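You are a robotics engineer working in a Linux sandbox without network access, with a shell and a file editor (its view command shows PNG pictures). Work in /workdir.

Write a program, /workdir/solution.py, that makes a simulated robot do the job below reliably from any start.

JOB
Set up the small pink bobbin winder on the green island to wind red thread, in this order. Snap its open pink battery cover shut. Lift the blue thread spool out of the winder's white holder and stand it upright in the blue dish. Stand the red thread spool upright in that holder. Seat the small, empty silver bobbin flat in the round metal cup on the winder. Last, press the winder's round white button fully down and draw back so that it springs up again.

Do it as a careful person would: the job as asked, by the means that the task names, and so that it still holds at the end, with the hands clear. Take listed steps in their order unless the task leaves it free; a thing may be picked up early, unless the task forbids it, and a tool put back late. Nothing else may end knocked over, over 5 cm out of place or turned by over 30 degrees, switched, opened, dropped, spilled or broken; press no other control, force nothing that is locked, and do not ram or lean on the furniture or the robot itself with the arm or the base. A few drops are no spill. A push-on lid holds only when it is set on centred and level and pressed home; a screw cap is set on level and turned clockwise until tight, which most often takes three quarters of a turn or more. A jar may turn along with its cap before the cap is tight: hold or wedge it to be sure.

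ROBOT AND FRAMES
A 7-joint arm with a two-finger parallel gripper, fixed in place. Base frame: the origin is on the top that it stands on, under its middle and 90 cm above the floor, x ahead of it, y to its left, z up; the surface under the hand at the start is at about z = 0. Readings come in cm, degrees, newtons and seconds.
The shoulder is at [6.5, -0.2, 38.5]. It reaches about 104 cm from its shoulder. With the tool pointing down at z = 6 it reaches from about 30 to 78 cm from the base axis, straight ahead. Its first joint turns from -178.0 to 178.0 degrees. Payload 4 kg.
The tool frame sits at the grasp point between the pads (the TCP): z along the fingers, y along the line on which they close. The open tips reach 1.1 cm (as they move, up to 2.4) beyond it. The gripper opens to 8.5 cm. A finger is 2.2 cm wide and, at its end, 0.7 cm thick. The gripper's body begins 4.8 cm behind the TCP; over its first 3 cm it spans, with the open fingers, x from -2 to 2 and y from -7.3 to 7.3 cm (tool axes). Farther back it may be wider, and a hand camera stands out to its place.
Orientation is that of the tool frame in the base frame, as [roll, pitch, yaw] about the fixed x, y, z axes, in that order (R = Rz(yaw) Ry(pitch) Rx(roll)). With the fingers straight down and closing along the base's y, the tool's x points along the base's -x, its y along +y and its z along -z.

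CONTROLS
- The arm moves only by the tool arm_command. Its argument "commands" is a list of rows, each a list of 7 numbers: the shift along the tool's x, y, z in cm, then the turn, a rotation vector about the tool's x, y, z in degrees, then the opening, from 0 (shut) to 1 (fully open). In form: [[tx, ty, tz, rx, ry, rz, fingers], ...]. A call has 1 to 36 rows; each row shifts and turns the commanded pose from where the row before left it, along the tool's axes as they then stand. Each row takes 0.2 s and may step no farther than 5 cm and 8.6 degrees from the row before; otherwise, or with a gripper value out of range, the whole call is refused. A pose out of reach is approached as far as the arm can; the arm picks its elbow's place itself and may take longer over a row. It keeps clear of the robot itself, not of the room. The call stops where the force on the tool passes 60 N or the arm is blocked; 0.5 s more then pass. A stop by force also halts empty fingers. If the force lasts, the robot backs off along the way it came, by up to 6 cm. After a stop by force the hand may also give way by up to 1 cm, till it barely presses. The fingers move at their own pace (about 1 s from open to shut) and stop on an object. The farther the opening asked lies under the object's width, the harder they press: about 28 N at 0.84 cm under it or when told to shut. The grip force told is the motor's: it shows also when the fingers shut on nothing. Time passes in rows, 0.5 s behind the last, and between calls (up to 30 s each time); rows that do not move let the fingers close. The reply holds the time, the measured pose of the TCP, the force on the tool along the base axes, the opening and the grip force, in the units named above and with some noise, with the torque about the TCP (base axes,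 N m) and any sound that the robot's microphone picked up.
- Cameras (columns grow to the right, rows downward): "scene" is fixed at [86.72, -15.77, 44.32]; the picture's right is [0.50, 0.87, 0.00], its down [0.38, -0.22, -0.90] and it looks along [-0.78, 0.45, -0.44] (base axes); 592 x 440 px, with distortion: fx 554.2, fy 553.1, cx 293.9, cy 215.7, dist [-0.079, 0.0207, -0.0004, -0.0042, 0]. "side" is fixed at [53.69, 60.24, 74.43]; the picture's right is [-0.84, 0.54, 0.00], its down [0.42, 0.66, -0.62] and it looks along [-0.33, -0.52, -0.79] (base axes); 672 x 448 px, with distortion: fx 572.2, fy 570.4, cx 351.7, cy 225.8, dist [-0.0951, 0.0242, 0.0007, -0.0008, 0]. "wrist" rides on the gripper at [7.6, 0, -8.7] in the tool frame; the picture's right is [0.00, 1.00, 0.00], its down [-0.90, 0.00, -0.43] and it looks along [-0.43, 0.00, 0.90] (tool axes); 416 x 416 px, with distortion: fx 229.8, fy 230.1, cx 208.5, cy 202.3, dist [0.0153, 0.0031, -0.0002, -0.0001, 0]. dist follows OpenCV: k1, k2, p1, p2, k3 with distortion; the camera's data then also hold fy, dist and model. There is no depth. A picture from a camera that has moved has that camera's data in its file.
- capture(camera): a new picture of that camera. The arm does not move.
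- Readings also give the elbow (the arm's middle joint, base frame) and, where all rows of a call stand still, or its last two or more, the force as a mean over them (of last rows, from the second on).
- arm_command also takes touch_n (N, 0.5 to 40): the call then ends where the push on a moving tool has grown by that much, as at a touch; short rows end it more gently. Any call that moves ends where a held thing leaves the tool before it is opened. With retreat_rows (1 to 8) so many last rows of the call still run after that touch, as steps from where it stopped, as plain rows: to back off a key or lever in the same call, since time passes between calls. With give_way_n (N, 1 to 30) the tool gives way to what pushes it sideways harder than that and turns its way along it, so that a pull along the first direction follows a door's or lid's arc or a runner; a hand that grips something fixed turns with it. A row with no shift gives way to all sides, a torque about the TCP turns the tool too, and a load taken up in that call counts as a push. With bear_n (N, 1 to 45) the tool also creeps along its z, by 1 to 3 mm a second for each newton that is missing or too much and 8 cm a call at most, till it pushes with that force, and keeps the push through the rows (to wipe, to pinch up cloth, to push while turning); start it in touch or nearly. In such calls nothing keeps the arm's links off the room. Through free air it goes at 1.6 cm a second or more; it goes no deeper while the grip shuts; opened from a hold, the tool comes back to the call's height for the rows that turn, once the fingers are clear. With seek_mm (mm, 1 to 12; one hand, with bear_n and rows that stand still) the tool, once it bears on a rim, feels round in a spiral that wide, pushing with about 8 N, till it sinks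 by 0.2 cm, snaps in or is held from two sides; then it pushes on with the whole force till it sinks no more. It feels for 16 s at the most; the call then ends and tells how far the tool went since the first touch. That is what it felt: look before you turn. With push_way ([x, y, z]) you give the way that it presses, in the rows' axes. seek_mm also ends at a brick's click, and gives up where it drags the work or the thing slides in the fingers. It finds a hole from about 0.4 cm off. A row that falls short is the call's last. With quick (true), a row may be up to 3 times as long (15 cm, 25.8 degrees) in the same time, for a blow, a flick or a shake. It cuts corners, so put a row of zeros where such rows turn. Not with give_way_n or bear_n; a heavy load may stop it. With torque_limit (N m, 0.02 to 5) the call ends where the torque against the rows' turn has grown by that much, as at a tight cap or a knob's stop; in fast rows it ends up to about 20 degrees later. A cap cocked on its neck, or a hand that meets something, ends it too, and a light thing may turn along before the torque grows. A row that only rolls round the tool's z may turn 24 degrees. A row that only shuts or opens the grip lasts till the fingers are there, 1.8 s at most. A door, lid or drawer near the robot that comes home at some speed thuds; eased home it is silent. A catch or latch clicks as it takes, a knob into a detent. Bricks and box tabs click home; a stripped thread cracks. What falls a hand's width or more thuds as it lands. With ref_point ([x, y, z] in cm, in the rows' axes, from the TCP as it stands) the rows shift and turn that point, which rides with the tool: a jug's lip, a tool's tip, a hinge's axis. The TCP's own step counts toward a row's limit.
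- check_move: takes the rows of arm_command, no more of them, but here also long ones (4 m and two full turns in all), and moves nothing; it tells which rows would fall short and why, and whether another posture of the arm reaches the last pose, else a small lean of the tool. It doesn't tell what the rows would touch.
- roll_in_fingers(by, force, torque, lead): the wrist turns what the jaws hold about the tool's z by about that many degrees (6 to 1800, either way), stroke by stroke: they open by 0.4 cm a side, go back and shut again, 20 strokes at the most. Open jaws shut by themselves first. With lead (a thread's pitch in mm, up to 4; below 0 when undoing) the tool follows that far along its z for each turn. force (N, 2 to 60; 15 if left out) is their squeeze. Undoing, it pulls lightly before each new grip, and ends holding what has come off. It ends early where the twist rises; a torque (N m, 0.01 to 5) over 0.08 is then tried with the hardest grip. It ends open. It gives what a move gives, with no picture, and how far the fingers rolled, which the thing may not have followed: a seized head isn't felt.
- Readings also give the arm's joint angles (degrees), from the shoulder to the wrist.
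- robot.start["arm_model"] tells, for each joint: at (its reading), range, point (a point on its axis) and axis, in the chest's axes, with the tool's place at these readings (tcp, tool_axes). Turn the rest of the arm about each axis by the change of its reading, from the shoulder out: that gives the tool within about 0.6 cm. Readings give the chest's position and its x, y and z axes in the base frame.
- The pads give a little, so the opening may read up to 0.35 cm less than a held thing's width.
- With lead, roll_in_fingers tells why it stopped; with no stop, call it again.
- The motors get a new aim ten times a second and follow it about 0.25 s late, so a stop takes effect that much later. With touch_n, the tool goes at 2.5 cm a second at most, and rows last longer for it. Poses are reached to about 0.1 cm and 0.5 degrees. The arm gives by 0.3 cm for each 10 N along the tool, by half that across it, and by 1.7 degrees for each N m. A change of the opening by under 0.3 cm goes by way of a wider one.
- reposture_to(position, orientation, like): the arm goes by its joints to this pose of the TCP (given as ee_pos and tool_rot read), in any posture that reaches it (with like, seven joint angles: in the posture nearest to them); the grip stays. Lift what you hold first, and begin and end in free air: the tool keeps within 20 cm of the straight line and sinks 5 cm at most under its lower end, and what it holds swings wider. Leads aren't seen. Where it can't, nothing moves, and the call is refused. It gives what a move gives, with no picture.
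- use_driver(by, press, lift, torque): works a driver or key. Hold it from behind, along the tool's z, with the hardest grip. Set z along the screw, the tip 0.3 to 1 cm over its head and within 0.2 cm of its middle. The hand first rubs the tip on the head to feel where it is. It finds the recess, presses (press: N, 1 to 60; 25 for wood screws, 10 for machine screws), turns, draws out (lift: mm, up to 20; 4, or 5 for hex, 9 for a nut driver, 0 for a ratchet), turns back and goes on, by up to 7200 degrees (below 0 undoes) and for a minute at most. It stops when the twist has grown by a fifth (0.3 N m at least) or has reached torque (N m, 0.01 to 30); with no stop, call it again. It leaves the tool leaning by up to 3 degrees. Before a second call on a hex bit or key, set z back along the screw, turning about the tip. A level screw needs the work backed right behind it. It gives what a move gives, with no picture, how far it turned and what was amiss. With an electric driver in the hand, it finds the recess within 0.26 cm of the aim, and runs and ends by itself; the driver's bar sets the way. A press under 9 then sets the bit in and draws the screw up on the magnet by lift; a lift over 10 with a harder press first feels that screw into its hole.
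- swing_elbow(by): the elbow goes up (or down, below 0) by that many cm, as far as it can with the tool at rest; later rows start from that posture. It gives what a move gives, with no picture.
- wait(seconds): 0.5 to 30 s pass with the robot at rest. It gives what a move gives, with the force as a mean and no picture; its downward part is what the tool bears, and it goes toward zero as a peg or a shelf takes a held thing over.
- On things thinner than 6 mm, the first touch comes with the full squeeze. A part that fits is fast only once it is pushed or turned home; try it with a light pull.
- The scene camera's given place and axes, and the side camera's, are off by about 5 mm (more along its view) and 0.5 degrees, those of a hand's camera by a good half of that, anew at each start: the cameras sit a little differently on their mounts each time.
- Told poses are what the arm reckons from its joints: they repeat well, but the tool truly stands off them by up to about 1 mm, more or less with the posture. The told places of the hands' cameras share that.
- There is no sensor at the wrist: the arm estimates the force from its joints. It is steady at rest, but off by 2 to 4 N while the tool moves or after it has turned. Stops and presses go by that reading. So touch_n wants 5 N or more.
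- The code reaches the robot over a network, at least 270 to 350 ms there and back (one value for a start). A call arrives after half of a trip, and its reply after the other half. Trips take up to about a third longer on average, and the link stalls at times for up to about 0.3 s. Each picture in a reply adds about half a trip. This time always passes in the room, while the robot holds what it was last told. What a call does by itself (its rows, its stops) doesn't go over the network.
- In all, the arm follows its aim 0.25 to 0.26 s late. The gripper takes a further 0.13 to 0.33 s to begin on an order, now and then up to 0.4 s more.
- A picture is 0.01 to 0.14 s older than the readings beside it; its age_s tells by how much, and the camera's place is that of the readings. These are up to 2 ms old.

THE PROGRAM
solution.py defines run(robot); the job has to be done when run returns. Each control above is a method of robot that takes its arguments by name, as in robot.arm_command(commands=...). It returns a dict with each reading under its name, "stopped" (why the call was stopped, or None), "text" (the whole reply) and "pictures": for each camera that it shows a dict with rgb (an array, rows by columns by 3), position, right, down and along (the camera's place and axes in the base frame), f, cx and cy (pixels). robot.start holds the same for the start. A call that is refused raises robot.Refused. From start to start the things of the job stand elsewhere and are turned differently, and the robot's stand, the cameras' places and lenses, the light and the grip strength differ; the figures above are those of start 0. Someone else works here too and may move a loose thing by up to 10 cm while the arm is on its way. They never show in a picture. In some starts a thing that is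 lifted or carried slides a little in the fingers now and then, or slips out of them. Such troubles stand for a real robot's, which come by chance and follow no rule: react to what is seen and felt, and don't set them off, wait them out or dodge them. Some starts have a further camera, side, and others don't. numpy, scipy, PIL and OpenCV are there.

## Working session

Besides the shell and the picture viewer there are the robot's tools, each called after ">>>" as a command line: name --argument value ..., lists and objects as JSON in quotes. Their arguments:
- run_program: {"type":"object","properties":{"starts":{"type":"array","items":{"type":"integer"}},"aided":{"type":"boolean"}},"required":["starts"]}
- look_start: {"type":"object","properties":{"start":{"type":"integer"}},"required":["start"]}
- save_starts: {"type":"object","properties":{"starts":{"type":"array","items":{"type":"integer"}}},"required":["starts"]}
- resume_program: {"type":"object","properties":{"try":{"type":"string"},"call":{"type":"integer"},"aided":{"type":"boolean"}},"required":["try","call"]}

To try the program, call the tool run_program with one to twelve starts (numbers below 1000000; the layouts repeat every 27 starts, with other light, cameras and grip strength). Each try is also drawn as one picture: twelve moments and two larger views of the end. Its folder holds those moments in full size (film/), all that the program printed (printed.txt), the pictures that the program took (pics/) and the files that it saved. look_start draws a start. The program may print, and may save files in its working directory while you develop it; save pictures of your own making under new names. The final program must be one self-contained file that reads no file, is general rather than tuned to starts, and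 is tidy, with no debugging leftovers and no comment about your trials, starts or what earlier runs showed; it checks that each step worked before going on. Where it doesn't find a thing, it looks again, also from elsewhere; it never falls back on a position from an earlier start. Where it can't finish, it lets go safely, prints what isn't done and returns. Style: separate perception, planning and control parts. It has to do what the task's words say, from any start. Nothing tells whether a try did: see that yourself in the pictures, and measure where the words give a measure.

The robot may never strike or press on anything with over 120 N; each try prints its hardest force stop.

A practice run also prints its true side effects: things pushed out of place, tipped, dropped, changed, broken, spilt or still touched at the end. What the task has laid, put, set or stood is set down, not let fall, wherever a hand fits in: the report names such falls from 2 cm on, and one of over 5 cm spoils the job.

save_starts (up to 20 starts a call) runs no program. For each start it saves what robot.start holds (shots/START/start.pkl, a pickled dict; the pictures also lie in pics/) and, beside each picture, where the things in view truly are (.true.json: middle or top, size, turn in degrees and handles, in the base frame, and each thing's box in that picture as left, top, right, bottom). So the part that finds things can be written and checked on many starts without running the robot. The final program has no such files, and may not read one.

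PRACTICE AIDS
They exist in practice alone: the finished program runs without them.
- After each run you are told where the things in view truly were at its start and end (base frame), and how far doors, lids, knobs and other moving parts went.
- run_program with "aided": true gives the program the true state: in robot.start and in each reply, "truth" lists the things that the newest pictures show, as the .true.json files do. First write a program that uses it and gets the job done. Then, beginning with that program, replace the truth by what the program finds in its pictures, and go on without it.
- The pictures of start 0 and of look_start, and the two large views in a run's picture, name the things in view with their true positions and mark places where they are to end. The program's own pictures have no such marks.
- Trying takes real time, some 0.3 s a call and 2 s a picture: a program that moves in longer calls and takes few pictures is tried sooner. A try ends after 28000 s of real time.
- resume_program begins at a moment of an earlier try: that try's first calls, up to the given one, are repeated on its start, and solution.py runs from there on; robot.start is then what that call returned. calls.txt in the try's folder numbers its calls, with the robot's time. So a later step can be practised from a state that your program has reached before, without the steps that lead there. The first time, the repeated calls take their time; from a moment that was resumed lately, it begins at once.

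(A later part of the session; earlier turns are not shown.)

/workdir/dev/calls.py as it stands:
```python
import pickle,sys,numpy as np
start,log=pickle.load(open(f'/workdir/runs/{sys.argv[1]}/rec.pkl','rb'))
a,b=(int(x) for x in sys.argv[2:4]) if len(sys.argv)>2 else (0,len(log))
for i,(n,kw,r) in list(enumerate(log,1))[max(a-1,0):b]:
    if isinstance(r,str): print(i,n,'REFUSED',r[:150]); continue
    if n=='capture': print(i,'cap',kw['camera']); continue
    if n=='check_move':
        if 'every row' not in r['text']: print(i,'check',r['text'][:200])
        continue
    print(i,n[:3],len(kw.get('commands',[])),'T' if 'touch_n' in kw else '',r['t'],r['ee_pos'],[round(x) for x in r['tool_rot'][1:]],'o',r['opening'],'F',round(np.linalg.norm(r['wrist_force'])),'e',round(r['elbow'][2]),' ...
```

View /workdir/dev/a.png

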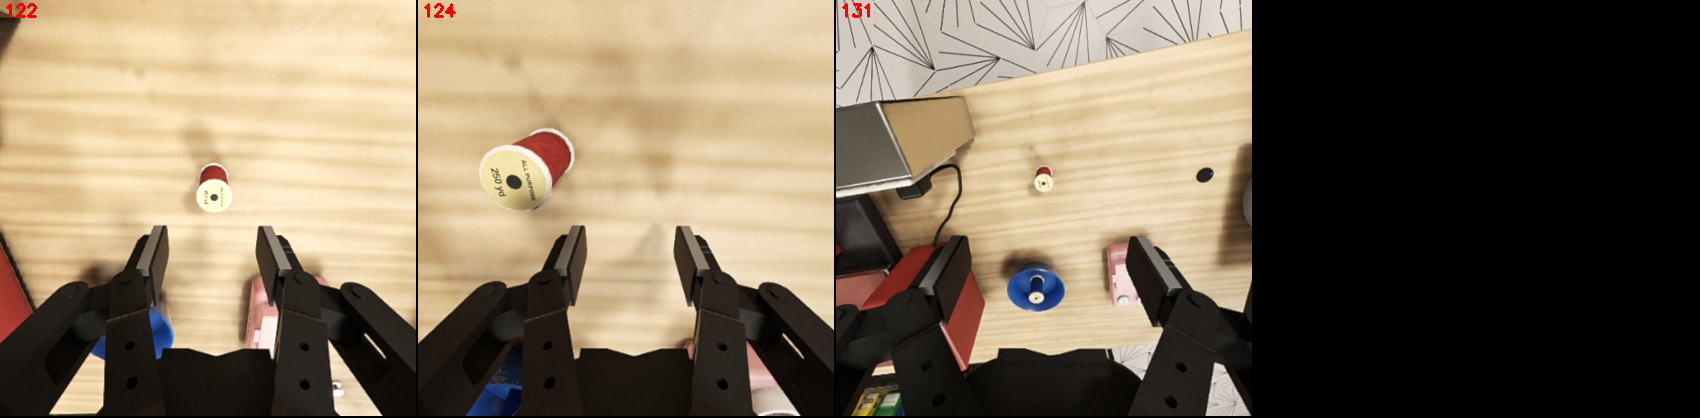

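>>> run_program --starts '[517,2720,2706,2715,2726,2717,2703,2721,2701,2719]'

```text
start 517: the program ran to its end; ended at 454 s after 208 calls; force stops 0; side effects: none; picture: runs/024_start517/film.png
truly, at the start (base frame, cm): winder battery cover middle [44.7, 0.0, 7.2], turned to 90.0 degrees (shut 0.0, open 90.0); thread spool middle [41.2, -1.5, 6.1], turned 0.0 degrees; button dish middle [52.9, 27.0, 1.8], turned -10.0 degrees; thread spool middle [58.4, 2.1, 2.5], turned -119.0 degrees; winder spool holder top [41.2, -1.5, 3.6], turned 90.0 degrees; empty bobbin middle [58.5, 15.0, 0.6], turned -157.0 degrees; inside of the winder spindle top [41.2, 7.5, 4.1], turned 90.0 degrees; winder button middle [45.4, 7.8, 3.9], slid to -0.0 (shut 0.0, open 0.3); winder spindle middle [41.2, 7.5, 4.1], turned to 0.0 degrees (shut 0.0, open 360.0); heat press switch middle [68.6, 8.9, 15.9], turned to -0.0 degrees (shut 0.0, open 50.0); bobbin winder middle [43.0, 3.0, 3.0], turned 90.0 degrees; heat press dial middle [68.6, 14.1, 5.5], turned to 0.0 degrees (shut 0.0, open 180.0); heat press plug middle [59.5, -20.8, 12.7], turned 180.0 degrees; heat press cord middle [62.1, -14.5, 2.5]; coat button middle [30.0, -16.0, 0.2], turned 0.0 degrees; heat press middle [83.7, 1.5, 8.5], turned -180.0 degrees
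truly, at the end (base frame, cm): winder battery cover middle [46.3, -0.1, 5.0], turned to -0.0 degrees (shut 0.0, open 90.0); thread spool middle [52.8, 27.0, 2.9], turned -21.0 degrees; button dish middle [52.9, 27.0, 1.8], turned -10.0 degrees; thread spool middle [41.3, -1.4, 6.1], turned -53.0 degrees; winder spool holder top [41.2, -1.5, 3.6], turned 89.0 degrees; empty bobbin middle [41.4, 7.5, 4.7], turned 20.0 degrees; inside of the winder spindle top [41.3, 7.5, 4.1], turned 89.0 degrees; winder button middle [45.5, 7.7, 3.9], slid to -0.0 (shut 0.0, open 0.3); winder spindle middle [41.3, 7.5, 4.1], turned to 9731.6 degrees (shut 0.0, open 360.0); bobbin winder middle [43.1, 3.0, 3.0], turned 89.0 degrees; heat press switch middle [68.6, 8.9, 15.9], turned to -0.0 degrees (shut 0.0, open 50.0); heat press plug middle [59.5, -20.8, 12.7], turned 180.0 degrees; heat press dial middle [68.6, 14.1, 5.5], turned to 0.0 degrees (shut 0.0, open 180.0); heat press cord middle [62.1, -14.5, 2.5]; coat button middle [30.0, -16.0, 0.2], turned 0.0 degrees; heat press middle [83.7, 1.5, 8.5], turned -180.0 degrees
truly, parts that move: winder battery cover turns from 0 (shut) to 90 (open) degrees: 90 at the start, -0 to 90 on the way, -0 at the end; winder button slides from 0 (shut) to 3 (open) mm: -0 at the start, -0 to 3.1 on the way, -0 at the end; winder spindle turns from 0 (shut) to 360 (open) degrees: 0 at the start, 0 to 9731.6 on the way, 9731.6 at the end; heat press switch turns from 0 (shut) to 50 (open) degrees: -0 at the start, -0 to -0 on the way, -0 at the end; heat press dial turns from 0 (shut) to 180 (open) degrees: 0 at the start, 0 to 0 on the way, 0 at the end; heat press lid turns from 0 (shut) to 58 (open) degrees: 57.7 at the start, 57.7 to 57.7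 on the way, 57.7 at the end; winder battery bay spring slides from 0 (shut) to 3 (open) mm: 1.7 at the start, 1.7 to 1.7 on the way, 1.7 at the end; top island drawer slides from 0 (shut) to 408 (open) mm: 0 at the start, 0 to 0 on the way, 0 at the end

start 2720: the program ran to its end; ended at 488 s after 207 calls; force stops 0; side effects: none; picture: runs/024_start2720/film.png
truly, at the start (base frame, cm): winder battery cover middle [33.2, 30.0, 7.2], turned to 90.0 degrees (shut 0.0, open 90.0); thread spool middle [31.8, 26.5, 6.1], turned 45.0 degrees; button dish middle [29.1, 65.8, 1.8], turned -39.0 degrees; thread spool middle [46.3, 3.0, 2.5], turned 57.0 degrees; winder spool holder top [31.8, 26.5, 3.6], turned 135.0 degrees; empty bobbin middle [13.4, 23.0, 0.6], turned 40.0 degrees; inside of the winder spindle top [25.4, 32.9, 4.1], turned 135.0 degrees; winder button middle [28.2, 36.1, 3.9], slid to -0.0 (shut 0.0, open 0.3); heat press plug middle [60.3, 23.8, 12.7], turned -135.0 degrees; heat press cord middle [57.7, 30.1, 2.5]; coat button middle [34.1, 8.3, 0.2], turned 45.0 degrees; rechargeable battery middle [33.8, 30.7, 4.3], turned 135.0 degrees; bobbin winder middle [29.8, 31.0, 3.0], turned 135.0 degrees; winder spindle middle [25.4, 32.9, 4.1], turned to 0.0 degrees (shut 0.0, open 360.0); heat press switch middle [45.8, 51.3, 15.9], turned to -0.0 degrees (shut 0.0, open 50.0)
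truly, at the end (base frame, cm): winder battery cover middle [34.3, 31.2, 5.0], turned to -0.0 degrees (shut 0.0, open 90.0); thread spool middle [29.3, 65.7, 2.9], turned 1.0 degrees; button dish middle [29.1, 65.8, 1.8], turned -39.0 degrees; thread spool middle [31.7, 26.6, 6.1], turned -123.0 degrees; winder spool holder top [31.8, 26.5, 3.6], turned 135.0 degrees; empty bobbin middle [25.3, 32.9, 4.7], turned -18.0 degrees; inside of the winder spindle top [25.4, 32.9, 4.1], turned 135.0 degrees; winder button middle [28.2, 36.1, 3.9], slid to -0.0 (shut 0.0, open 0.3); winder spindle middle [25.4, 32.9, 4.1], turned to 10114.1 degrees (shut 0.0, open 360.0); bobbin winder middle [29.9, 31.0, 3.0], turned 135.0 degrees; heat press switch middle [45.8, 51.3, 15.9], turned to -0.0 degrees (shut 0.0, open 50.0); heat press dial middle [42.1, 55.0, 5.5], turned to 0.0 degrees (shut 0.0, open 180.0); heat press plug middle [60.3, 23.8, 12.7], turned -135.0 degrees; heat press cord middle [57.7, 30.1, 2.5]; coat button middle [34.1, 8.3, 0.2], turned 45.0 degrees; heat press middle [61.7, 56.7, 8.5], turned -135.0 degrees
truly, parts that move: winder battery cover turns from 0 (shut) to 90 (open) degrees: 90 at the start, -0 to 90 on the way, -0 at the end; winder button slides from 0 (shut) to 3 (open) mm: -0 at the start, -0 to 3.1 on the way, -0 at the end; winder spindle turns from 0 (shut) to 360 (open) degrees: 0 at the start, 0 to 10114.1 on the way, 10114.1 at the end; heat press switch turns from 0 (shut) to 50 (open) degrees: -0 at the start, -0 to -0 on the way, -0 at the end; heat press dial turns from 0 (shut) to 180 (open) degrees: 0 at the start, 0 to 0 on the way, 0 at the end; winder battery bay spring slides from 0 (shut) to 3 (open) mm: 1.7 at the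 start, 1.7 to 1.7 on the way, 1.7 at the end; heat press lid turns from 0 (shut) to 58 (open) degrees: 57.7 at the start, 57.7 to 57.7 on the way, 57.7 at the end; top island drawer slides from 0 (shut) to 408 (open) mm: 0 at the start, 0 to 0 on the way, 0 at the end

start 2706: the program ran to its end; ended at 400 s after 176 calls; force stops 0; side effects: none; picture: runs/024_start2706/film.png
truly, at the start (base frame, cm): winder battery cover middle [44.7, -3.3, 7.2], turned to 90.0 degrees (shut 0.0, open 90.0); thread spool middle [41.2, -4.8, 6.1], turned 0.0 degrees; button dish middle [52.8, 20.8, 1.8], turned -160.0 degrees; thread spool middle [23.8, -22.0, 2.5], turned 162.0 degrees; winder spool holder top [41.2, -4.8, 3.6], turned 90.0 degrees; empty bobbin middle [31.2, 12.9, 0.6], turned -65.0 degrees; inside of the winder spindle top [41.2, 4.2, 4.1], turned 90.0 degrees; winder button middle [45.4, 4.5, 3.9], slid to -0.0 (shut 0.0, open 0.3); heat press switch middle [68.6, 3.9, 15.9], turned to -0.0 degrees (shut 0.0, open 50.0); heat press plug middle [59.5, -25.8, 12.7], turned 180.0 degrees; rechargeable battery middle [45.6, -3.2, 4.3], turned 90.0 degrees; bobbin winder middle [43.0, -0.3, 3.0], turned 90.0 degrees; winder spindle middle [41.2, 4.2, 4.1], turned to 0.0 degrees (shut 0.0, open 360.0); heat press cord middle [62.1, -19.5, 2.5]; heat press dial middle [68.6, 9.1, 5.5], turned to 0.0 degrees (shut 0.0, open 180.0); heat press lid middle [89.0, -5.0, 28.5], turned to 57.7 degrees (shut 0.0, open 58.0)
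truly, at the end (base frame, cm): winder battery cover middle [46.3, -3.3, 5.0], turned to -0.0 degrees (shut 0.0, open 90.0); thread spool middle [52.8, 20.7, 2.9], turned -15.0 degrees; button dish middle [52.8, 20.8, 1.8], turned -160.0 degrees; thread spool middle [41.3, -4.8, 6.1], turned -108.0 degrees; winder spool holder top [41.2, -4.8, 3.6], turned 90.0 degrees; empty bobbin middle [41.2, 4.2, 4.7], turned 139.0 degrees; inside of the winder spindle top [41.2, 4.2, 4.1], turned 90.0 degrees; winder button middle [45.4, 4.5, 3.9], slid to -0.0 (shut 0.0, open 0.3); winder spindle middle [41.2, 4.2, 4.1], turned to 9953.9 degrees (shut 0.0, open 360.0); bobbin winder middle [43.0, -0.3, 3.0], turned 90.0 degrees; heat press switch middle [68.6, 3.9, 15.9], turned to -0.0 degrees (shut 0.0, open 50.0); heat press dial middle [68.6, 9.1, 5.5], turned to 0.0 degrees (shut 0.0, open 180.0); heat press plug middle [59.5, -25.8, 12.7], turned 180.0 degrees; heat press cord middle [62.1, -19.5, 2.5]; coat button middle [30.0, -19.3, 0.2], turned 0.0 degrees; heat press middle [83.7, -3.5, 8.5], turned -180.0 degrees
truly, parts that move: winder battery cover turns from 0 (shut) to 90 (open) degrees: 90 at the start, -0 to 90 on the way, -0 at the end; winder button slides from 0 (shut) to 3 (open) mm: -0 at the start, -0 to 3.1 on the way, -0 at the end; heat press switch turns from 0 (shut) to 50 (open) degrees: -0 at the start, -0 to -0 on the way, -0 at the end; winder spindle turns from 0 (shut) to 360 (open) degrees: 0 at the start, -0.7 to 9953.9 on the way, 9953.9 at the end; heat press dial turns from 0 (shut) to 180 (open) degrees: 0 at the start, 0 to 0 on the way, 0 at the end; heat press lid turns from 0 (shut) to 58 (open) degrees: 57.7 at the start, 57.7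 to 57.7 on the way, 57.7 at the end; winder battery bay spring slides from 0 (shut) to 3 (open) mm: 1.7 at the start, 1.7 to 1.7 on the way, 1.7 at the end; top island drawer slides from 0 (shut) to 408 (open) mm: 0 at the start, 0 to 0 on the way, 0 at the end

start 2715: the program ran to its end; ended at 427 s after 186 calls; force stops 0; side effects: none; picture: runs/024_start2715/film.png
truly, at the start (base frame, cm): winder battery cover middle [34.6, 11.0, 7.2], turned to 90.0 degrees (shut 0.0, open 90.0); thread spool middle [31.1, 9.5, 6.1], turned 0.0 degrees; button dish middle [54.6, 15.1, 1.8], turned -111.0 degrees; thread spool middle [44.5, 3.6, 2.5], turned -60.0 degrees; winder spool holder top [31.1, 9.5, 3.6], turned 90.0 degrees; empty bobbin middle [10.1, 36.8, 0.6], turned -33.0 degrees; inside of the winder spindle top [31.1, 18.5, 4.1], turned 90.0 degrees; winder button middle [35.3, 18.8, 3.9], slid to -0.0 (shut 0.0, open 0.3); winder spindle middle [31.1, 18.5, 4.1], turned to 0.0 degrees (shut 0.0, open 360.0); bobbin winder middle [32.9, 14.0, 3.0], turned 90.0 degrees; rechargeable battery middle [35.5, 11.1, 4.3], turned 90.0 degrees; heat press switch middle [68.6, 13.9, 15.9], turned to -0.0 degrees (shut 0.0, open 50.0); heat press dial middle [68.6, 19.1, 5.5], turned to 0.0 degrees (shut 0.0, open 180.0)
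truly, at the end (base frame, cm): winder battery cover middle [36.2, 11.0, 5.0], turned to -0.0 degrees (shut 0.0, open 90.0); thread spool middle [54.5, 15.1, 2.9], turned -68.0 degrees; button dish middle [54.6, 15.1, 1.8], turned -111.0 degrees; thread spool middle [31.1, 9.6, 6.1], turned -153.0 degrees; winder spool holder top [31.1, 9.5, 3.6], turned 90.0 degrees; empty bobbin middle [31.1, 18.6, 4.7], turned -100.0 degrees; inside of the winder spindle top [31.1, 18.5, 4.1], turned 90.0 degrees; winder button middle [35.3, 18.8, 3.9], slid to -0.0 (shut 0.0, open 0.3); winder spindle middle [31.1, 18.5, 4.1], turned to 10155.9 degrees (shut 0.0, open 360.0); bobbin winder middle [32.9, 14.0, 3.0], turned 90.0 degrees; heat press switch middle [68.6, 13.9, 15.9], turned to -0.0 degrees (shut 0.0, open 50.0); coat button middle [19.9, -5.0, 0.2], turned 0.0 degrees; heat press dial middle [68.6, 19.1, 5.5], turned to 0.0 degrees (shut 0.0, open 180.0); heat press plug middle [59.5, -15.8, 12.7], turned 180.0 degrees; heat press cord middle [62.1, -9.5, 2.5]
truly, parts that move: winder battery cover turns from 0 (shut) to 90 (open) degrees: 90 at the start, -0 to 90 on the way, -0 at the end; winder button slides from 0 (shut) to 3 (open) mm: -0 at the start, -0 to 3.1 on the way, -0 at the end; winder spindle turns from 0 (shut) to 360 (open) degrees: 0 at the start, -0.4 to 10155.9 on the way, 10155.9 at the end; heat press switch turns from 0 (shut) to 50 (open) degrees: -0 at the start, -0 to -0 on the way, -0 at the end; heat press dial turns from 0 (shut) to 180 (open) degrees: 0 at the start, 0 to 0 on the way, 0 at the end; winder battery bay spring slides from 0 (shut) to 3 (open) mm: 1.7 at the start, 1.7 to 1.7 on the way, 1.7 at the end; heat press lid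 turns from 0 (shut) to 58 (open) degrees: 57.7 at the start, 57.7 to 57.7 on the way, 57.7 at the end; top island drawer slides from 0 (shut) to 408 (open) mm: 0 at the start, 0 to 0 on the way, 0 at the end

start 2726: the program ran to its end; ended at 548 s after 248 calls; force stops 0; side effects: none; picture: runs/024_start2726/film.png
truly, at the start (base frame, cm): winder battery cover middle [50.6, -14.0, 7.2], turned to 90.0 degrees (shut 0.0, open 90.0); thread spool middle [47.1, -15.5, 6.1], turned 0.0 degrees; button dish middle [40.0, 9.1, 1.8], turned 5.0 degrees; thread spool middle [25.4, -20.2, 2.5], turned 177.0 degrees; winder spool holder top [47.1, -15.5, 3.6], turned 90.0 degrees; empty bobbin middle [59.6, 13.4, 0.6], turned -178.0 degrees; inside of the winder spindle top [47.1, -6.5, 4.1], turned 90.0 degrees; winder button middle [51.3, -6.2, 3.9], slid to -0.0 (shut 0.0, open 0.3); heat press switch middle [68.6, -11.1, 15.9], turned to -0.0 degrees (shut 0.0, open 50.0); rechargeable battery middle [51.5, -13.9, 4.3], turned 90.0 degrees; winder spindle middle [47.1, -6.5, 4.1], turned to 0.0 degrees (shut 0.0, open 360.0); bobbin winder middle [48.9, -11.0, 3.0], turned 90.0 degrees; heat press dial middle [68.6, -5.9, 5.5], turned to 0.0 degrees (shut 0.0, open 180.0); heat press middle [83.7, -18.5, 8.5], turned -180.0 degrees; heat press plug middle [59.5, -40.8, 12.7], turned 180.0 degrees; heat press cord middle [62.1, -34.5, 2.5]
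truly, at the end (base frame, cm): winder battery cover middle [52.2, -14.0, 5.0], turned to -0.0 degrees (shut 0.0, open 90.0); thread spool middle [40.2, 8.9, 2.9], turned -9.0 degrees; button dish middle [40.0, 9.1, 1.8], turned 5.0 degrees; thread spool middle [47.1, -15.5, 6.1], turned -124.0 degrees; winder spool holder top [47.1, -15.5, 3.6], turned 90.0 degrees; empty bobbin middle [47.1, -6.5, 4.7], turned -46.0 degrees; inside of the winder spindle top [47.1, -6.5, 4.1], turned 90.0 degrees; winder button middle [51.3, -6.2, 3.9], slid to -0.0 (shut 0.0, open 0.3); heat press switch middle [68.6, -11.1, 15.9], turned to -0.0 degrees (shut 0.0, open 50.0); winder spindle middle [47.1, -6.5, 4.1], turned to 10069.8 degrees (shut 0.0, open 360.0); bobbin winder middle [48.9, -11.0, 3.0], turned 90.0 degrees; heat press dial middle [68.6, -5.9, 5.5], turned to 0.0 degrees (shut 0.0, open 180.0); heat press plug middle [59.5, -40.8, 12.7], turned 180.0 degrees; heat press cord middle [62.1, -34.5, 2.5]; coat button middle [35.9, -30.0, 0.2], turned 0.0 degrees; heat press middle [83.7, -18.5, 8.5], turned -180.0 degrees
truly, parts that move: winder battery cover turns from 0 (shut) to 90 (open) degrees: 90 at the start, -0 to 90 on the way, -0 at the end; winder button slides from 0 (shut) to 3 (open) mm: -0 at the start, -0 to 3.1 on the way, -0 at the end; heat press switch turns from 0 (shut) to 50 (open) degrees: -0 at the start, -0 to -0 on the way, -0 at the end; winder spindle turns from 0 (shut) to 360 (open) degrees: 0 at the start, -1.9 to 10069.8 on the way, 10069.8 at the end; heat press dial turns from 0 (shut) to 180 (open) degrees: 0 at the start, 0 to 0 on the way, 0 at the end; heat press lid turns from 0 (shut) to 58 (open) degrees: 57.7 at the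 start, 57.7 to 57.7 on the way, 57.7 at the end; winder battery bay spring slides from 0 (shut) to 3 (open) mm: 1.7 at the start, 1.7 to 1.7 on the way, 1.7 at the end; top island drawer slides from 0 (shut) to 408 (open) mm: 0 at the start, 0 to 0 on the way, 0 at the end

start 2717: the program ran to its end; ended at 669 s after 289 calls; force stops 0; side effects: none; picture: runs/024_start2717/film.png
truly, at the start (base frame, cm): winder battery cover middle [17.1, -39.0, 7.2], turned to 90.0 degrees (shut 0.0, open 90.0); thread spool middle [13.6, -37.6, 6.1], turned -45.0 degrees; button dish middle [36.4, -18.7, 1.8], turned 146.0 degrees; thread spool middle [8.1, -44.5, 2.5], turned -70.0 degrees; winder spool holder top [13.6, -37.6, 3.6], turned 45.0 degrees; empty bobbin middle [0.0, -26.3, 0.6], turned 102.0 degrees; inside of the winder spindle top [20.0, -31.2, 4.1], turned 45.0 degrees; winder button middle [23.1, -34.0, 3.9], slid to -0.0 (shut 0.0, open 0.3); winder spindle middle [20.0, -31.2, 4.1], turned to 0.0 degrees (shut 0.0, open 360.0); heat press switch middle [47.8, -42.2, 15.9], turned to -0.0 degrees (shut 0.0, open 50.0); rechargeable battery middle [17.8, -39.6, 4.3], turned 45.0 degrees; bobbin winder middle [18.0, -35.7, 3.0], turned 45.0 degrees; heat press plug middle [20.3, -56.7, 12.7], turned 135.0 degrees; heat press cord middle [26.6, -54.1, 2.5]; heat press dial middle [51.5, -38.5, 5.5], turned to 0.0 degrees (shut 0.0, open 180.0); heat press middle [53.2, -58.1, 8.5], turned 135.0 degrees
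truly, at the end (base frame, cm): winder battery cover middle [18.2, -40.2, 5.0], turned to -0.0 degrees (shut 0.0, open 90.0); thread spool middle [36.2, -18.5, 2.9], turned -91.0 degrees; button dish middle [36.4, -18.7, 1.8], turned 146.0 degrees; thread spool middle [13.7, -37.6, 6.1], turned 81.0 degrees; winder spool holder top [13.6, -37.6, 3.6], turned 45.0 degrees; empty bobbin middle [19.9, -31.2, 4.7], turned -141.0 degrees; inside of the winder spindle top [20.0, -31.3, 4.1], turned 45.0 degrees; winder button middle [23.1, -34.0, 3.9], slid to -0.0 (shut 0.0, open 0.3); winder spindle middle [20.0, -31.3, 4.1], turned to 10250.1 degrees (shut 0.0, open 360.0); bobbin winder middle [18.0, -35.7, 3.0], turned 45.0 degrees; heat press plug middle [20.3, -56.7, 12.7], turned 135.0 degrees; heat press cord middle [26.6, -54.1, 2.5]; heat press switch middle [47.8, -42.2, 15.9], turned to -0.0 degrees (shut 0.0, open 50.0); coat button middle [-4.6, -40.0, 0.2], turned -45.0 degrees; heat press dial middle [51.5, -38.5, 5.5], turned to 0.0 degrees (shut 0.0, open 180.0); heat press middle [53.2, -58.1, 8.5], turned 135.0 degrees
truly, parts that move: winder battery cover turns from 0 (shut) to 90 (open) degrees: 90 at the start, -0 to 90 on the way, -0 at the end; winder button slides from 0 (shut) to 3 (open) mm: -0 at the start, -0 to 3.1 on the way, -0 at the end; winder spindle turns from 0 (shut) to 360 (open) degrees: 0 at the start, -0.4 to 10250.1 on the way, 10250.1 at the end; heat press switch turns from 0 (shut) to 50 (open) degrees: -0 at the start, -0 to -0 on the way, -0 at the end; heat press dial turns from 0 (shut) to 180 (open) degrees: 0 at the start, 0 to 0 on the way, 0 at the end; heat press lid turns from 0 (shut) to 58 (open) degrees: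 57.7 at the start, 57.7 to 57.7 on the way, 57.7 at the end; winder battery bay spring slides from 0 (shut) to 3 (open) mm: 1.7 at the start, 1.7 to 1.7 on the way, 1.7 at the end

start 2703: the program ran to its end; ended at 350 s after 160 calls; force stops 0; side effects: none; picture: runs/024_start2703/film.png
truly, at the start (base frame, cm): winder battery cover middle [40.0, 1.0, 7.2], turned to 90.0 degrees (shut 0.0, open 90.0); thread spool middle [36.5, -0.5, 6.1], turned 0.0 degrees; button dish middle [34.2, 20.2, 1.8], turned 100.0 degrees; thread spool middle [40.8, -14.7, 2.5], turned -26.0 degrees; winder spool holder top [36.5, -0.5, 3.6], turned 90.0 degrees; empty bobbin middle [52.6, 8.8, 0.6], turned 82.0 degrees; inside of the winder spindle top [36.5, 8.5, 4.1], turned 90.0 degrees; winder button middle [40.7, 8.8, 3.9], slid to -0.0 (shut 0.0, open 0.3); heat press plug middle [59.5, -25.8, 12.7], turned 180.0 degrees; heat press switch middle [68.6, 3.9, 15.9], turned to -0.0 degrees (shut 0.0, open 50.0); winder battery bay spring middle [40.9, -1.6, 4.3], slid to 0.17 (shut 0.0, open 0.3); rechargeable battery middle [40.9, 1.1, 4.3], turned 90.0 degrees; heat press cord middle [62.1, -19.5, 2.5]; heat press dial middle [68.6, 9.1, 5.5], turned to 0.0 degrees (shut 0.0, open 180.0); bobbin winder middle [38.3, 4.0, 3.0], turned 90.0 degrees; winder spindle middle [36.5, 8.5, 4.1], turned to 0.0 degrees (shut 0.0, open 360.0)
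truly, at the end (base frame, cm): winder battery cover middle [41.6, 1.0, 5.0], turned to -0.0 degrees (shut 0.0, open 90.0); thread spool middle [34.2, 20.2, 2.9], turned 31.0 degrees; button dish middle [34.2, 20.2, 1.8], turned 100.0 degrees; thread spool middle [36.5, -0.5, 6.1], turned 17.0 degrees; winder spool holder top [36.5, -0.5, 3.6], turned 90.0 degrees; empty bobbin middle [36.5, 8.5, 4.7], turned 72.0 degrees; inside of the winder spindle top [36.5, 8.5, 4.1], turned 90.0 degrees; winder button middle [40.7, 8.8, 3.9], slid to -0.0 (shut 0.0, open 0.3); winder spindle middle [36.5, 8.5, 4.1], turned to 10098.0 degrees (shut 0.0, open 360.0); bobbin winder middle [38.3, 4.0, 3.0], turned 90.0 degrees; heat press switch middle [68.6, 3.9, 15.9], turned to -0.0 degrees (shut 0.0, open 50.0); heat press dial middle [68.6, 9.1, 5.5], turned to 0.0 degrees (shut 0.0, open 180.0); coat button middle [25.3, -15.0, 0.2], turned 0.0 degrees; heat press plug middle [59.5, -25.8, 12.7], turned 180.0 degrees; heat press cord middle [62.1, -19.5, 2.5]
truly, parts that move: winder battery cover turns from 0 (shut) to 90 (open) degrees: 90 at the start, -0 to 90 on the way, -0 at the end; winder button slides from 0 (shut) to 3 (open) mm: -0 at the start, -0 to 3.1 on the way, -0 at the end; heat press switch turns from 0 (shut) to 50 (open) degrees: -0 at the start, -0 to -0 on the way, -0 at the end; winder battery bay spring slides from 0 (shut) to 3 (open) mm: 1.7 at the start, 1.7 to 1.7 on the way, 1.7 at the end; heat press dial turns from 0 (shut) to 180 (open) degrees: 0 at the start, 0 to 0 on the way, 0 at the end; winder spindle turns from 0 (shut) to 360 (open) degrees: 0 at the start, -1 to 10098 on the way, 10098 at the end; heat press lid turns from 0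 (shut) to 58 (open) degrees: 57.7 at the start, 57.7 to 57.7 on the way, 57.7 at the end

start 2721: the program ran to its end; ended at 397 s after 177 calls; force stops 0; side effects: none; picture: runs/024_start2721/film.png
truly, at the start (base frame, cm): winder battery cover middle [44.7, -3.6, 7.2], turned to 90.0 degrees (shut 0.0, open 90.0); thread spool middle [41.2, -5.1, 6.1], turned 0.0 degrees; button dish middle [30.4, 26.0, 1.8], turned -13.0 degrees; thread spool middle [55.9, -20.5, 2.5], turned -58.0 degrees; winder spool holder top [41.2, -5.1, 3.6], turned 90.0 degrees; empty bobbin middle [49.1, 13.4, 0.6], turned 111.0 degrees; inside of the winder spindle top [41.2, 3.9, 4.1], turned 90.0 degrees; winder button middle [45.4, 4.2, 3.9], slid to -0.0 (shut 0.0, open 0.3); heat press switch middle [68.6, 3.9, 15.9], turned to -0.0 degrees (shut 0.0, open 50.0); heat press dial middle [68.6, 9.1, 5.5], turned to 0.0 degrees (shut 0.0, open 180.0); rechargeable battery middle [45.6, -3.5, 4.3], turned 90.0 degrees; winder spindle middle [41.2, 3.9, 4.1], turned to 0.0 degrees (shut 0.0, open 360.0); heat press plug middle [59.5, -25.8, 12.7], turned 180.0 degrees; bobbin winder middle [43.0, -0.6, 3.0], turned 90.0 degrees; heat press lid middle [89.0, -5.0, 28.5], turned to 57.7 degrees (shut 0.0, open 58.0); heat press cord middle [62.1, -19.5, 2.5]
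truly, at the end (base frame, cm): winder battery cover middle [46.3, -3.6, 5.0], turned to -0.0 degrees (shut 0.0, open 90.0); thread spool middle [30.6, 26.0, 2.9], turned 89.0 degrees; button dish middle [30.4, 26.0, 1.8], turned -13.0 degrees; thread spool middle [41.3, -5.1, 6.1], turned 138.0 degrees; winder spool holder top [41.2, -5.1, 3.6], turned 90.0 degrees; empty bobbin middle [41.3, 3.8, 4.7], turned 30.0 degrees; inside of the winder spindle top [41.2, 3.9, 4.1], turned 90.0 degrees; winder button middle [45.4, 4.2, 3.9], slid to -0.0 (shut 0.0, open 0.3); winder spindle middle [41.2, 3.9, 4.1], turned to 7103.9 degrees (shut 0.0, open 360.0); bobbin winder middle [43.0, -0.6, 3.0], turned 90.0 degrees; heat press switch middle [68.6, 3.9, 15.9], turned to -0.0 degrees (shut 0.0, open 50.0); heat press dial middle [68.6, 9.1, 5.5], turned to 0.0 degrees (shut 0.0, open 180.0); heat press plug middle [59.5, -25.8, 12.7], turned 180.0 degrees; heat press cord middle [62.1, -19.5, 2.5]; coat button middle [30.0, -19.6, 0.2], turned 0.0 degrees; heat press middle [83.7, -3.5, 8.5], turned -180.0 degrees
truly, parts that move: winder battery cover turns from 0 (shut) to 90 (open) degrees: 90 at the start, -0 to 90 on the way, -0 at the end; winder button slides from 0 (shut) to 3 (open) mm: -0 at the start, -0 to 3.1 on the way, -0 at the end; heat press switch turns from 0 (shut) to 50 (open) degrees: -0 at the start, -0 to -0 on the way, -0 at the end; heat press dial turns from 0 (shut) to 180 (open) degrees: 0 at the start, 0 to 0 on the way, 0 at the end; winder spindle turns from 0 (shut) to 360 (open) degrees: 0 at the start, 0 to 7103.9 on the way, 7103.9 at the end; heat press lid turns from 0 (shut) to 58 (open) degrees: 57.7 at the start, 57.7 to 57.7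 on the way, 57.7 at the end; winder battery bay spring slides from 0 (shut) to 3 (open) mm: 1.7 at the start, 1.7 to 1.7 on the way, 1.7 at the end; top island drawer slides from 0 (shut) to 408 (open) mm: 0 at the start, 0 to 0 on the way, 0 at the end

start 2701: the program ran to its end; ended at 520 s after 231 calls; force stops 0; side effects: none; picture: runs/024_start2701/film.png
truly, at the start (base frame, cm): winder battery cover middle [44.7, -2.9, 7.2], turned to 90.0 degrees (shut 0.0, open 90.0); thread spool middle [41.2, -4.4, 6.1], turned 0.0 degrees; button dish middle [49.8, 25.1, 1.8], turned -41.0 degrees; thread spool middle [53.1, -27.5, 2.5], turned -167.0 degrees; winder spool holder top [41.2, -4.4, 3.6], turned 90.0 degrees; empty bobbin middle [37.9, 19.4, 0.6], turned 53.0 degrees; inside of the winder spindle top [41.2, 4.6, 4.1], turned 90.0 degrees; winder button middle [45.4, 4.9, 3.9], slid to -0.0 (shut 0.0, open 0.3); winder spindle middle [41.2, 4.6, 4.1], turned to 0.0 degrees (shut 0.0, open 360.0)
truly, at the end (base frame, cm): winder battery cover middle [46.3, -2.9, 5.0], turned to -0.0 degrees (shut 0.0, open 90.0); thread spool middle [50.1, 25.0, 2.9], turned 90.0 degrees; button dish middle [49.8, 25.1, 1.8], turned -41.0 degrees; thread spool middle [41.2, -4.3, 6.1], turned -18.0 degrees; winder spool holder top [41.2, -4.4, 3.6], turned 90.0 degrees; empty bobbin middle [41.3, 4.5, 4.7], turned 144.0 degrees; inside of the winder spindle top [41.2, 4.6, 4.1], turned 90.0 degrees; winder button middle [45.4, 4.9, 3.9], slid to -0.0 (shut 0.0, open 0.3); winder spindle middle [41.2, 4.6, 4.1], turned to 10156.1 degrees (shut 0.0, open 360.0); bobbin winder middle [43.0, 0.1, 3.0], turned 90.0 degrees; heat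 press switch middle [68.6, 3.9, 15.9], turned to -0.0 degrees (shut 0.0, open 50.0); heat press dial middle [68.6, 9.1, 5.5], turned to 0.0 degrees (shut 0.0, open 180.0); heat press plug middle [59.5, -25.8, 12.7], turned 180.0 degrees; heat press cord middle [62.1, -19.5, 2.5]; coat button middle [30.0, -18.9, 0.2], turned 0.0 degrees; heat press middle [83.7, -3.5, 8.5], turned -180.0 degrees
truly, parts that move: winder battery cover turns from 0 (shut) to 90 (open) degrees: 90 at the start, -0 to 90 on the way, -0 at the end; winder button slides from 0 (shut) to 3 (open) mm: -0 at the start, -0 to 3.1 on the way, -0 at the end; winder spindle turns from 0 (shut) to 360 (open) degrees: 0 at the start, -0.1 to 10156.1 on the way, 10156.1 at the end; heat press switch turns from 0 (shut) to 50 (open) degrees: -0 at the start, -0 to -0 on the way, -0 at the end; heat press dial turns from 0 (shut) to 180 (open) degrees: 0 at the start, 0 to 0 on the way, 0 at the end; heat press lid turns from 0 (shut) to 58 (open) degrees: 57.7 at the start, 57.7 to 57.7 on the way, 57.7 at the end; winder battery bay spring slides from 0 (shut) to 3 (open) mm: 1.7 at the start, 1.7 to 1.7 on the way, 1.7 at the end; top island drawer slides from 0 (shut) to 408 (open) mm: 0 at the start, 0 to 0 on the way, 0 at the end

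start 2719: the program ran to its end; ended at 378 s after 178 calls; force stops 0; side effects: none; picture: runs/024_start2719/film.png
truly, at the start (base frame, cm): winder battery cover middle [32.3, 6.0, 7.2], turned to 90.0 degrees (shut 0.0, open 90.0); thread spool middle [28.8, 4.5, 6.1], turned 0.0 degrees; button dish middle [46.1, 6.2, 1.8], turned 129.0 degrees; thread spool middle [44.6, -11.9, 2.5], turned -36.0 degrees; winder spool holder top [28.8, 4.5, 3.6], turned 90.0 degrees; empty bobbin middle [27.8, 29.6, 0.6], turned 173.0 degrees; inside of the winder spindle top [28.8, 13.5, 4.1], turned 90.0 degrees; winder button middle [33.0, 13.8, 3.9], slid to -0.0 (shut 0.0, open 0.3); heat press plug middle [59.5, -20.8, 12.7], turned 180.0 degrees; heat press switch middle [68.6, 8.9, 15.9], turned to -0.0 degrees (shut 0.0, open 50.0); heat press cord middle [62.1, -14.5, 2.5]; heat press lid middle [89.0, 0.0, 28.5], turned to 57.7 degrees (shut 0.0, open 58.0); heat press dial middle [68.6, 14.1, 5.5], turned to 0.0 degrees (shut 0.0, open 180.0); rechargeable battery middle [33.2, 6.1, 4.3], turned 90.0 degrees; heat press middle [83.7, 1.5, 8.5], turned -180.0 degrees; bobbin winder middle [30.6, 9.0, 3.0], turned 90.0 degrees
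truly, at the end (base frame, cm): winder battery cover middle [33.9, 6.0, 5.0], turned to -0.0 degrees (shut 0.0, open 90.0); thread spool middle [46.0, 6.2, 2.9], turned -73.0 degrees; button dish middle [46.1, 6.2, 1.8], turned 129.0 degrees; thread spool middle [28.8, 4.6, 6.1], turned -81.0 degrees; winder spool holder top [28.8, 4.5, 3.6], turned 90.0 degrees; empty bobbin middle [28.8, 13.5, 4.7], turned 68.0 degrees; inside of the winder spindle top [28.8, 13.5, 4.1], turned 90.0 degrees; winder button middle [33.0, 13.8, 3.9], slid to -0.0 (shut 0.0, open 0.3); winder spindle middle [28.8, 13.5, 4.1], turned to 9588.1 degrees (shut 0.0, open 360.0); bobbin winder middle [30.6, 9.0, 3.0], turned 90.0 degrees; coat button middle [17.6, -10.0, 0.2], turned 0.0 degrees; heat press switch middle [68.6, 8.9, 15.9], turned to -0.0 degrees (shut 0.0, open 50.0); heat press dial middle [68.6, 14.1, 5.5], turned to 0.0 degrees (shut 0.0, open 180.0); heat press plug middle [59.5, -20.8, 12.7], turned 180.0 degrees; heat press cord middle [62.1, -14.5, 2.5]
truly, parts that move: winder battery cover turns from 0 (shut) to 90 (open) degrees: 90 at the start, -0 to 90 on the way, -0 at the end; winder button slides from 0 (shut) to 3 (open) mm: -0 at the start, -0 to 3.1 on the way, -0 at the end; heat press switch turns from 0 (shut) to 50 (open) degrees: -0 at the start, -0 to -0 on the way, -0 at the end; heat press lid turns from 0 (shut) to 58 (open) degrees: 57.7 at the start, 57.7 to 57.7 on the way, 57.7 at the end; heat press dial turns from 0 (shut) to 180 (open) degrees: 0 at the start, 0 to 0 on the way, 0 at the end; winder spindle turns from 0 (shut) to 360 (open) degrees: 0 at the start, -0.1 to 9588.1 on the way, 9588.1 at the end; winder battery bay spring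 slides from 0 (shut) to 3 (open) mm: 1.7 at the start, 1.7 to 1.7 on the way, 1.7 at the end
```

```bash
cd /workdir && dev/notes.sh 024 | grep -v "seek bobbin.*0\.[45][0-9]*, 0\.[6-9]" ; (cd dev; python3 lid.py 024); python3 dev/calls.py 024_start2721 169 177 | cut -c1-140;  python3 dev/calls.py 024_start2703 152 160 | cut -c1-140
```

```text
== 024_start2701 OK  cali 0.93 wind 0.65 hove 0.82 pre 0.57 held 0.86 dish 0.98 in d 0.66 seat 0.88
[46] room [(0, 0.0, -3.1)
[100] room [(75, 28.0, -2.1)
[112] Setback: the arm didn't get where it was sent (stopped in row 10: the force on the tool changed by as much as was asked; the commanded pose now lies on the row's li
[120] seek red spool [ 53. -27.  2.] [(0.49, 0.65, ([ 53.1, -27.5,  2.5]))]
[135] room [(-240, 35.0, -0.4)
[192] room [(-105, 18.0, 1.5)
== 024_start2703 OK  cali 0.93 wind 0.69 hove 0.8 pre 0.87 held 0.76 dish 0.89 in d 0.77 seat 0.91
[49] room [(-60, 0.0, -1.1)
== 024_start2706 OK  cali 0.91 wind 0.67 hove 0.74 pre 0.88 held 0.83 dish 0.94 in d 0.63 seat 0.92
[48] room [(-105, 0.0, -1.2)
== 024_start2715 OK  cali 0.9 wind 0.58 hove 0.75 pre 0.72 held 0.76 dish 0.93 in d 0.61 seat 0.89
[9] seek winder [33. 14. 0.] [(0.6, 0.85, ([32.7, 14. , 0. ]))]
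[129] room [(90, 25.0, -3.2)
== 024_start2717 OK  cali 0.92 wind 0.69 hove 0.75 pre 0.27 held 0.75 dish 0.98 in d 0.68 seat 0.88
[104] room [(-285, 20.0, 1.1)
[181] Setback: the bobbin slipped out of the fingers.
[189] seek bobbin [ 13. -29.  1.] [(0.37, 0.62, ([ 12.6, -30.4,  0.6])), (0.46, 0.5, ([ 25.3, -54.2,  0.6]))]
[206] located 3 [ 12.73 -30.45   0.56] 1 53 0.94
[216] room [(-225, 0.0, 1.1)
[224] pre 0.27 [0.09 0.04 0.  ]
[224] Setback: the bobbin isn't between the fingers.
[251] located 3 [ 16.1  -25.08   0.6 ] 3 28 0.85
== 024_start2719 OK  cali 0.82 wind 0.52 hove 0.83 pre 0.8 held 0.82 dish 1.0 in d 0.76 seat 0.83
[8] seek winder [31. 9. 0.] [(0.5, 0.74, ([30.9, 9.2, 0. ]))]
[57] winder 0.52 [-0.01 -0.03 -0.05]
[85] room [(15, 10.0, 2.9)
[128] room [(-90, 25.0, -1.6)
== 024_start2720 OK  cali 0.93 wind 0.62 hove 0.78 pre 0.88 held 0.76 dish 1.0 in d 0.67 seat 0.9
[50] room [(-90, 0.0, -2.4)
[103] room [(-225, 35.0, -2.9)
[169] room [(45, 25.0, 0.6)
== 024_start2721 OK  cali 0.93 wind 0.68 hove 0.72 pre 0.78 held 0.82 dish 1.0 in d 0.62 seat 0.92
[50] room [(0, 0.0, -3.1)
== 024_start2726 OK  cali 0.94 wind 0.49 hove 0.74 pre 0.04 held 0.53 dish 1.0 in d 0.72 seat 0.87
[50] room [(-90, 0.0, -2.6)
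[88] seek red spool [ 25. -20.  2.] [(0.58, 0.86, ([ 25.5, -20.2,  2.5]))]
[102] pre 0.04 [0.18 0.04 0.  ]
[102] Setback: the red spool isn't between the fingers.
[150] seek bobbin [ 36. -29.  1.] [(0.44, 0.44, ([ 6.5, 14.9, 0.6])), (0.19, 0.19, ([ 56.4, -42.7,  0.6]))]
[153] seek bobbin [ 6. 15. 1.] [(0.16, 0.16, ([13.4, 11.2, 0.6])), (0.1, 0.1, ([ 15.2, -15.3,  0.6]))]
[168] room [(90, 25.0, -3.5)
[200] held 0.58 [-0.1   0.01 -0.22] 22.8
[202] held 0.71 [0.07 0.   0.18] 31.7
[204] bobbin stopped [ 0.11 -0.09  0.48]
[206] held 0.53 [0.04 0.   0.  ] 31.6
[206] winder 0.49 [-0.03  0.01 -0.02]
[209] bobbin stopped [ 0.1  -0.04  0.45]
[211] winder 0.49 [ 0.01  0.01 -0.03]
[215] bobbin stopped [ 0.07 -0.13  0.56]
[220] bobbin stopped [0.11 0.05 0.51]
[226] Setback: the bobbin slipped out of the fingers.
== 024_start517 OK  cali 0.93 wind 0.67 hove 0.78 pre 0.83 held 0.8 dish 0.98 in d 0.67 seat 0.92
[49] room [(-90, 0.0, -3.5)
[102] room [(-150, 20.0, 0.3)
[153] room [(105, 10.0, 1.0)
10 [(2.8, 57, '024_start2720'), (5.1, 144, '024_start517'), (6.7, 174, '024_start2726'), (7.0, 40, '024_start2706'), (7.3, 41, '024_start2701'), (7.3, 119, '024_start2703'), (9.2, 44, '024_start2715'), (10.6, 100, '024_start2721'), (12.9, 99, '024_start2717'), (15.2, 3, '024_start2719')]
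169 arm 3  377.3 [45.45, 4.12, 7.27] [0, -90] o 0.0 F 2 e 45 j7 -24  
170 arm 3  378.7 [45.54, 4.22, 7.28] [0, -90] o 0.0 F 1 e 45 j7 -24  
171 arm 3  380.3 [45.46, 4.21, 7.28] [0, -90] o 0.0 F 2 e 45 j7 -24  
172 arm 25  386.1 [45.5, 4.13, 6.12] [0, -90] o 0.0 F 32 e 44 j7 -24  click
173 arm 3  387.7 [45.38, 4.21, 7.24] [0, -90] o 0.0 F 2 e 44 j7 -24  
174 arm 8  390.2 [45.41, 4.09, 14.54] [0, -90] o 0.0 F 1 e 50 j7 -27  
175 arm 7  393.7 [45.71, 0.9, 14.52] [0, -90] o 8.48 F 2 e 50 j7 -23  
176 cap wrist
177 arm 9  396.9 [45.74, 0.89, 24.09] [0, -90] o 8.48 F 1 e 56 j7 -27  
152 arm 1  327.6 [40.77, 8.71, 14.48] [0, -90] o 0.0 F 2 e 51 j7 -31  
153 arm 11 T 331.9 [40.74, 8.78, 7.27] [0, -90] o 0.0 F 2 e 45 j7 -28  
154 arm 3  333.3 [40.63, 8.8, 7.26] [0, -90] o 0.0 F 2 e 45 j7 -28  
155 arm 25  339.2 [40.64, 8.8, 6.14] [0, -91] o 0.0 F 38 e 44 j7 -27  click
156 arm 3  340.7 [40.65, 8.76, 7.26] [0, -90] o 0.0 F 2 e 45 j7 -28  
157 arm 8  343.2 [40.63, 8.72, 14.47] [0, -90] o 0.0 F 3 e 51 j7 -31  
158 arm 7  346.7 [40.86, 5.62, 14.42] [0, -90] o 8.51 F 3 e 52 j7 -26  
159 cap wrist
160 arm 9  349.9 [40.89, 5.56, 24.05] [0, -91] o 8.51 F 2 e 58 j7 -31  
```

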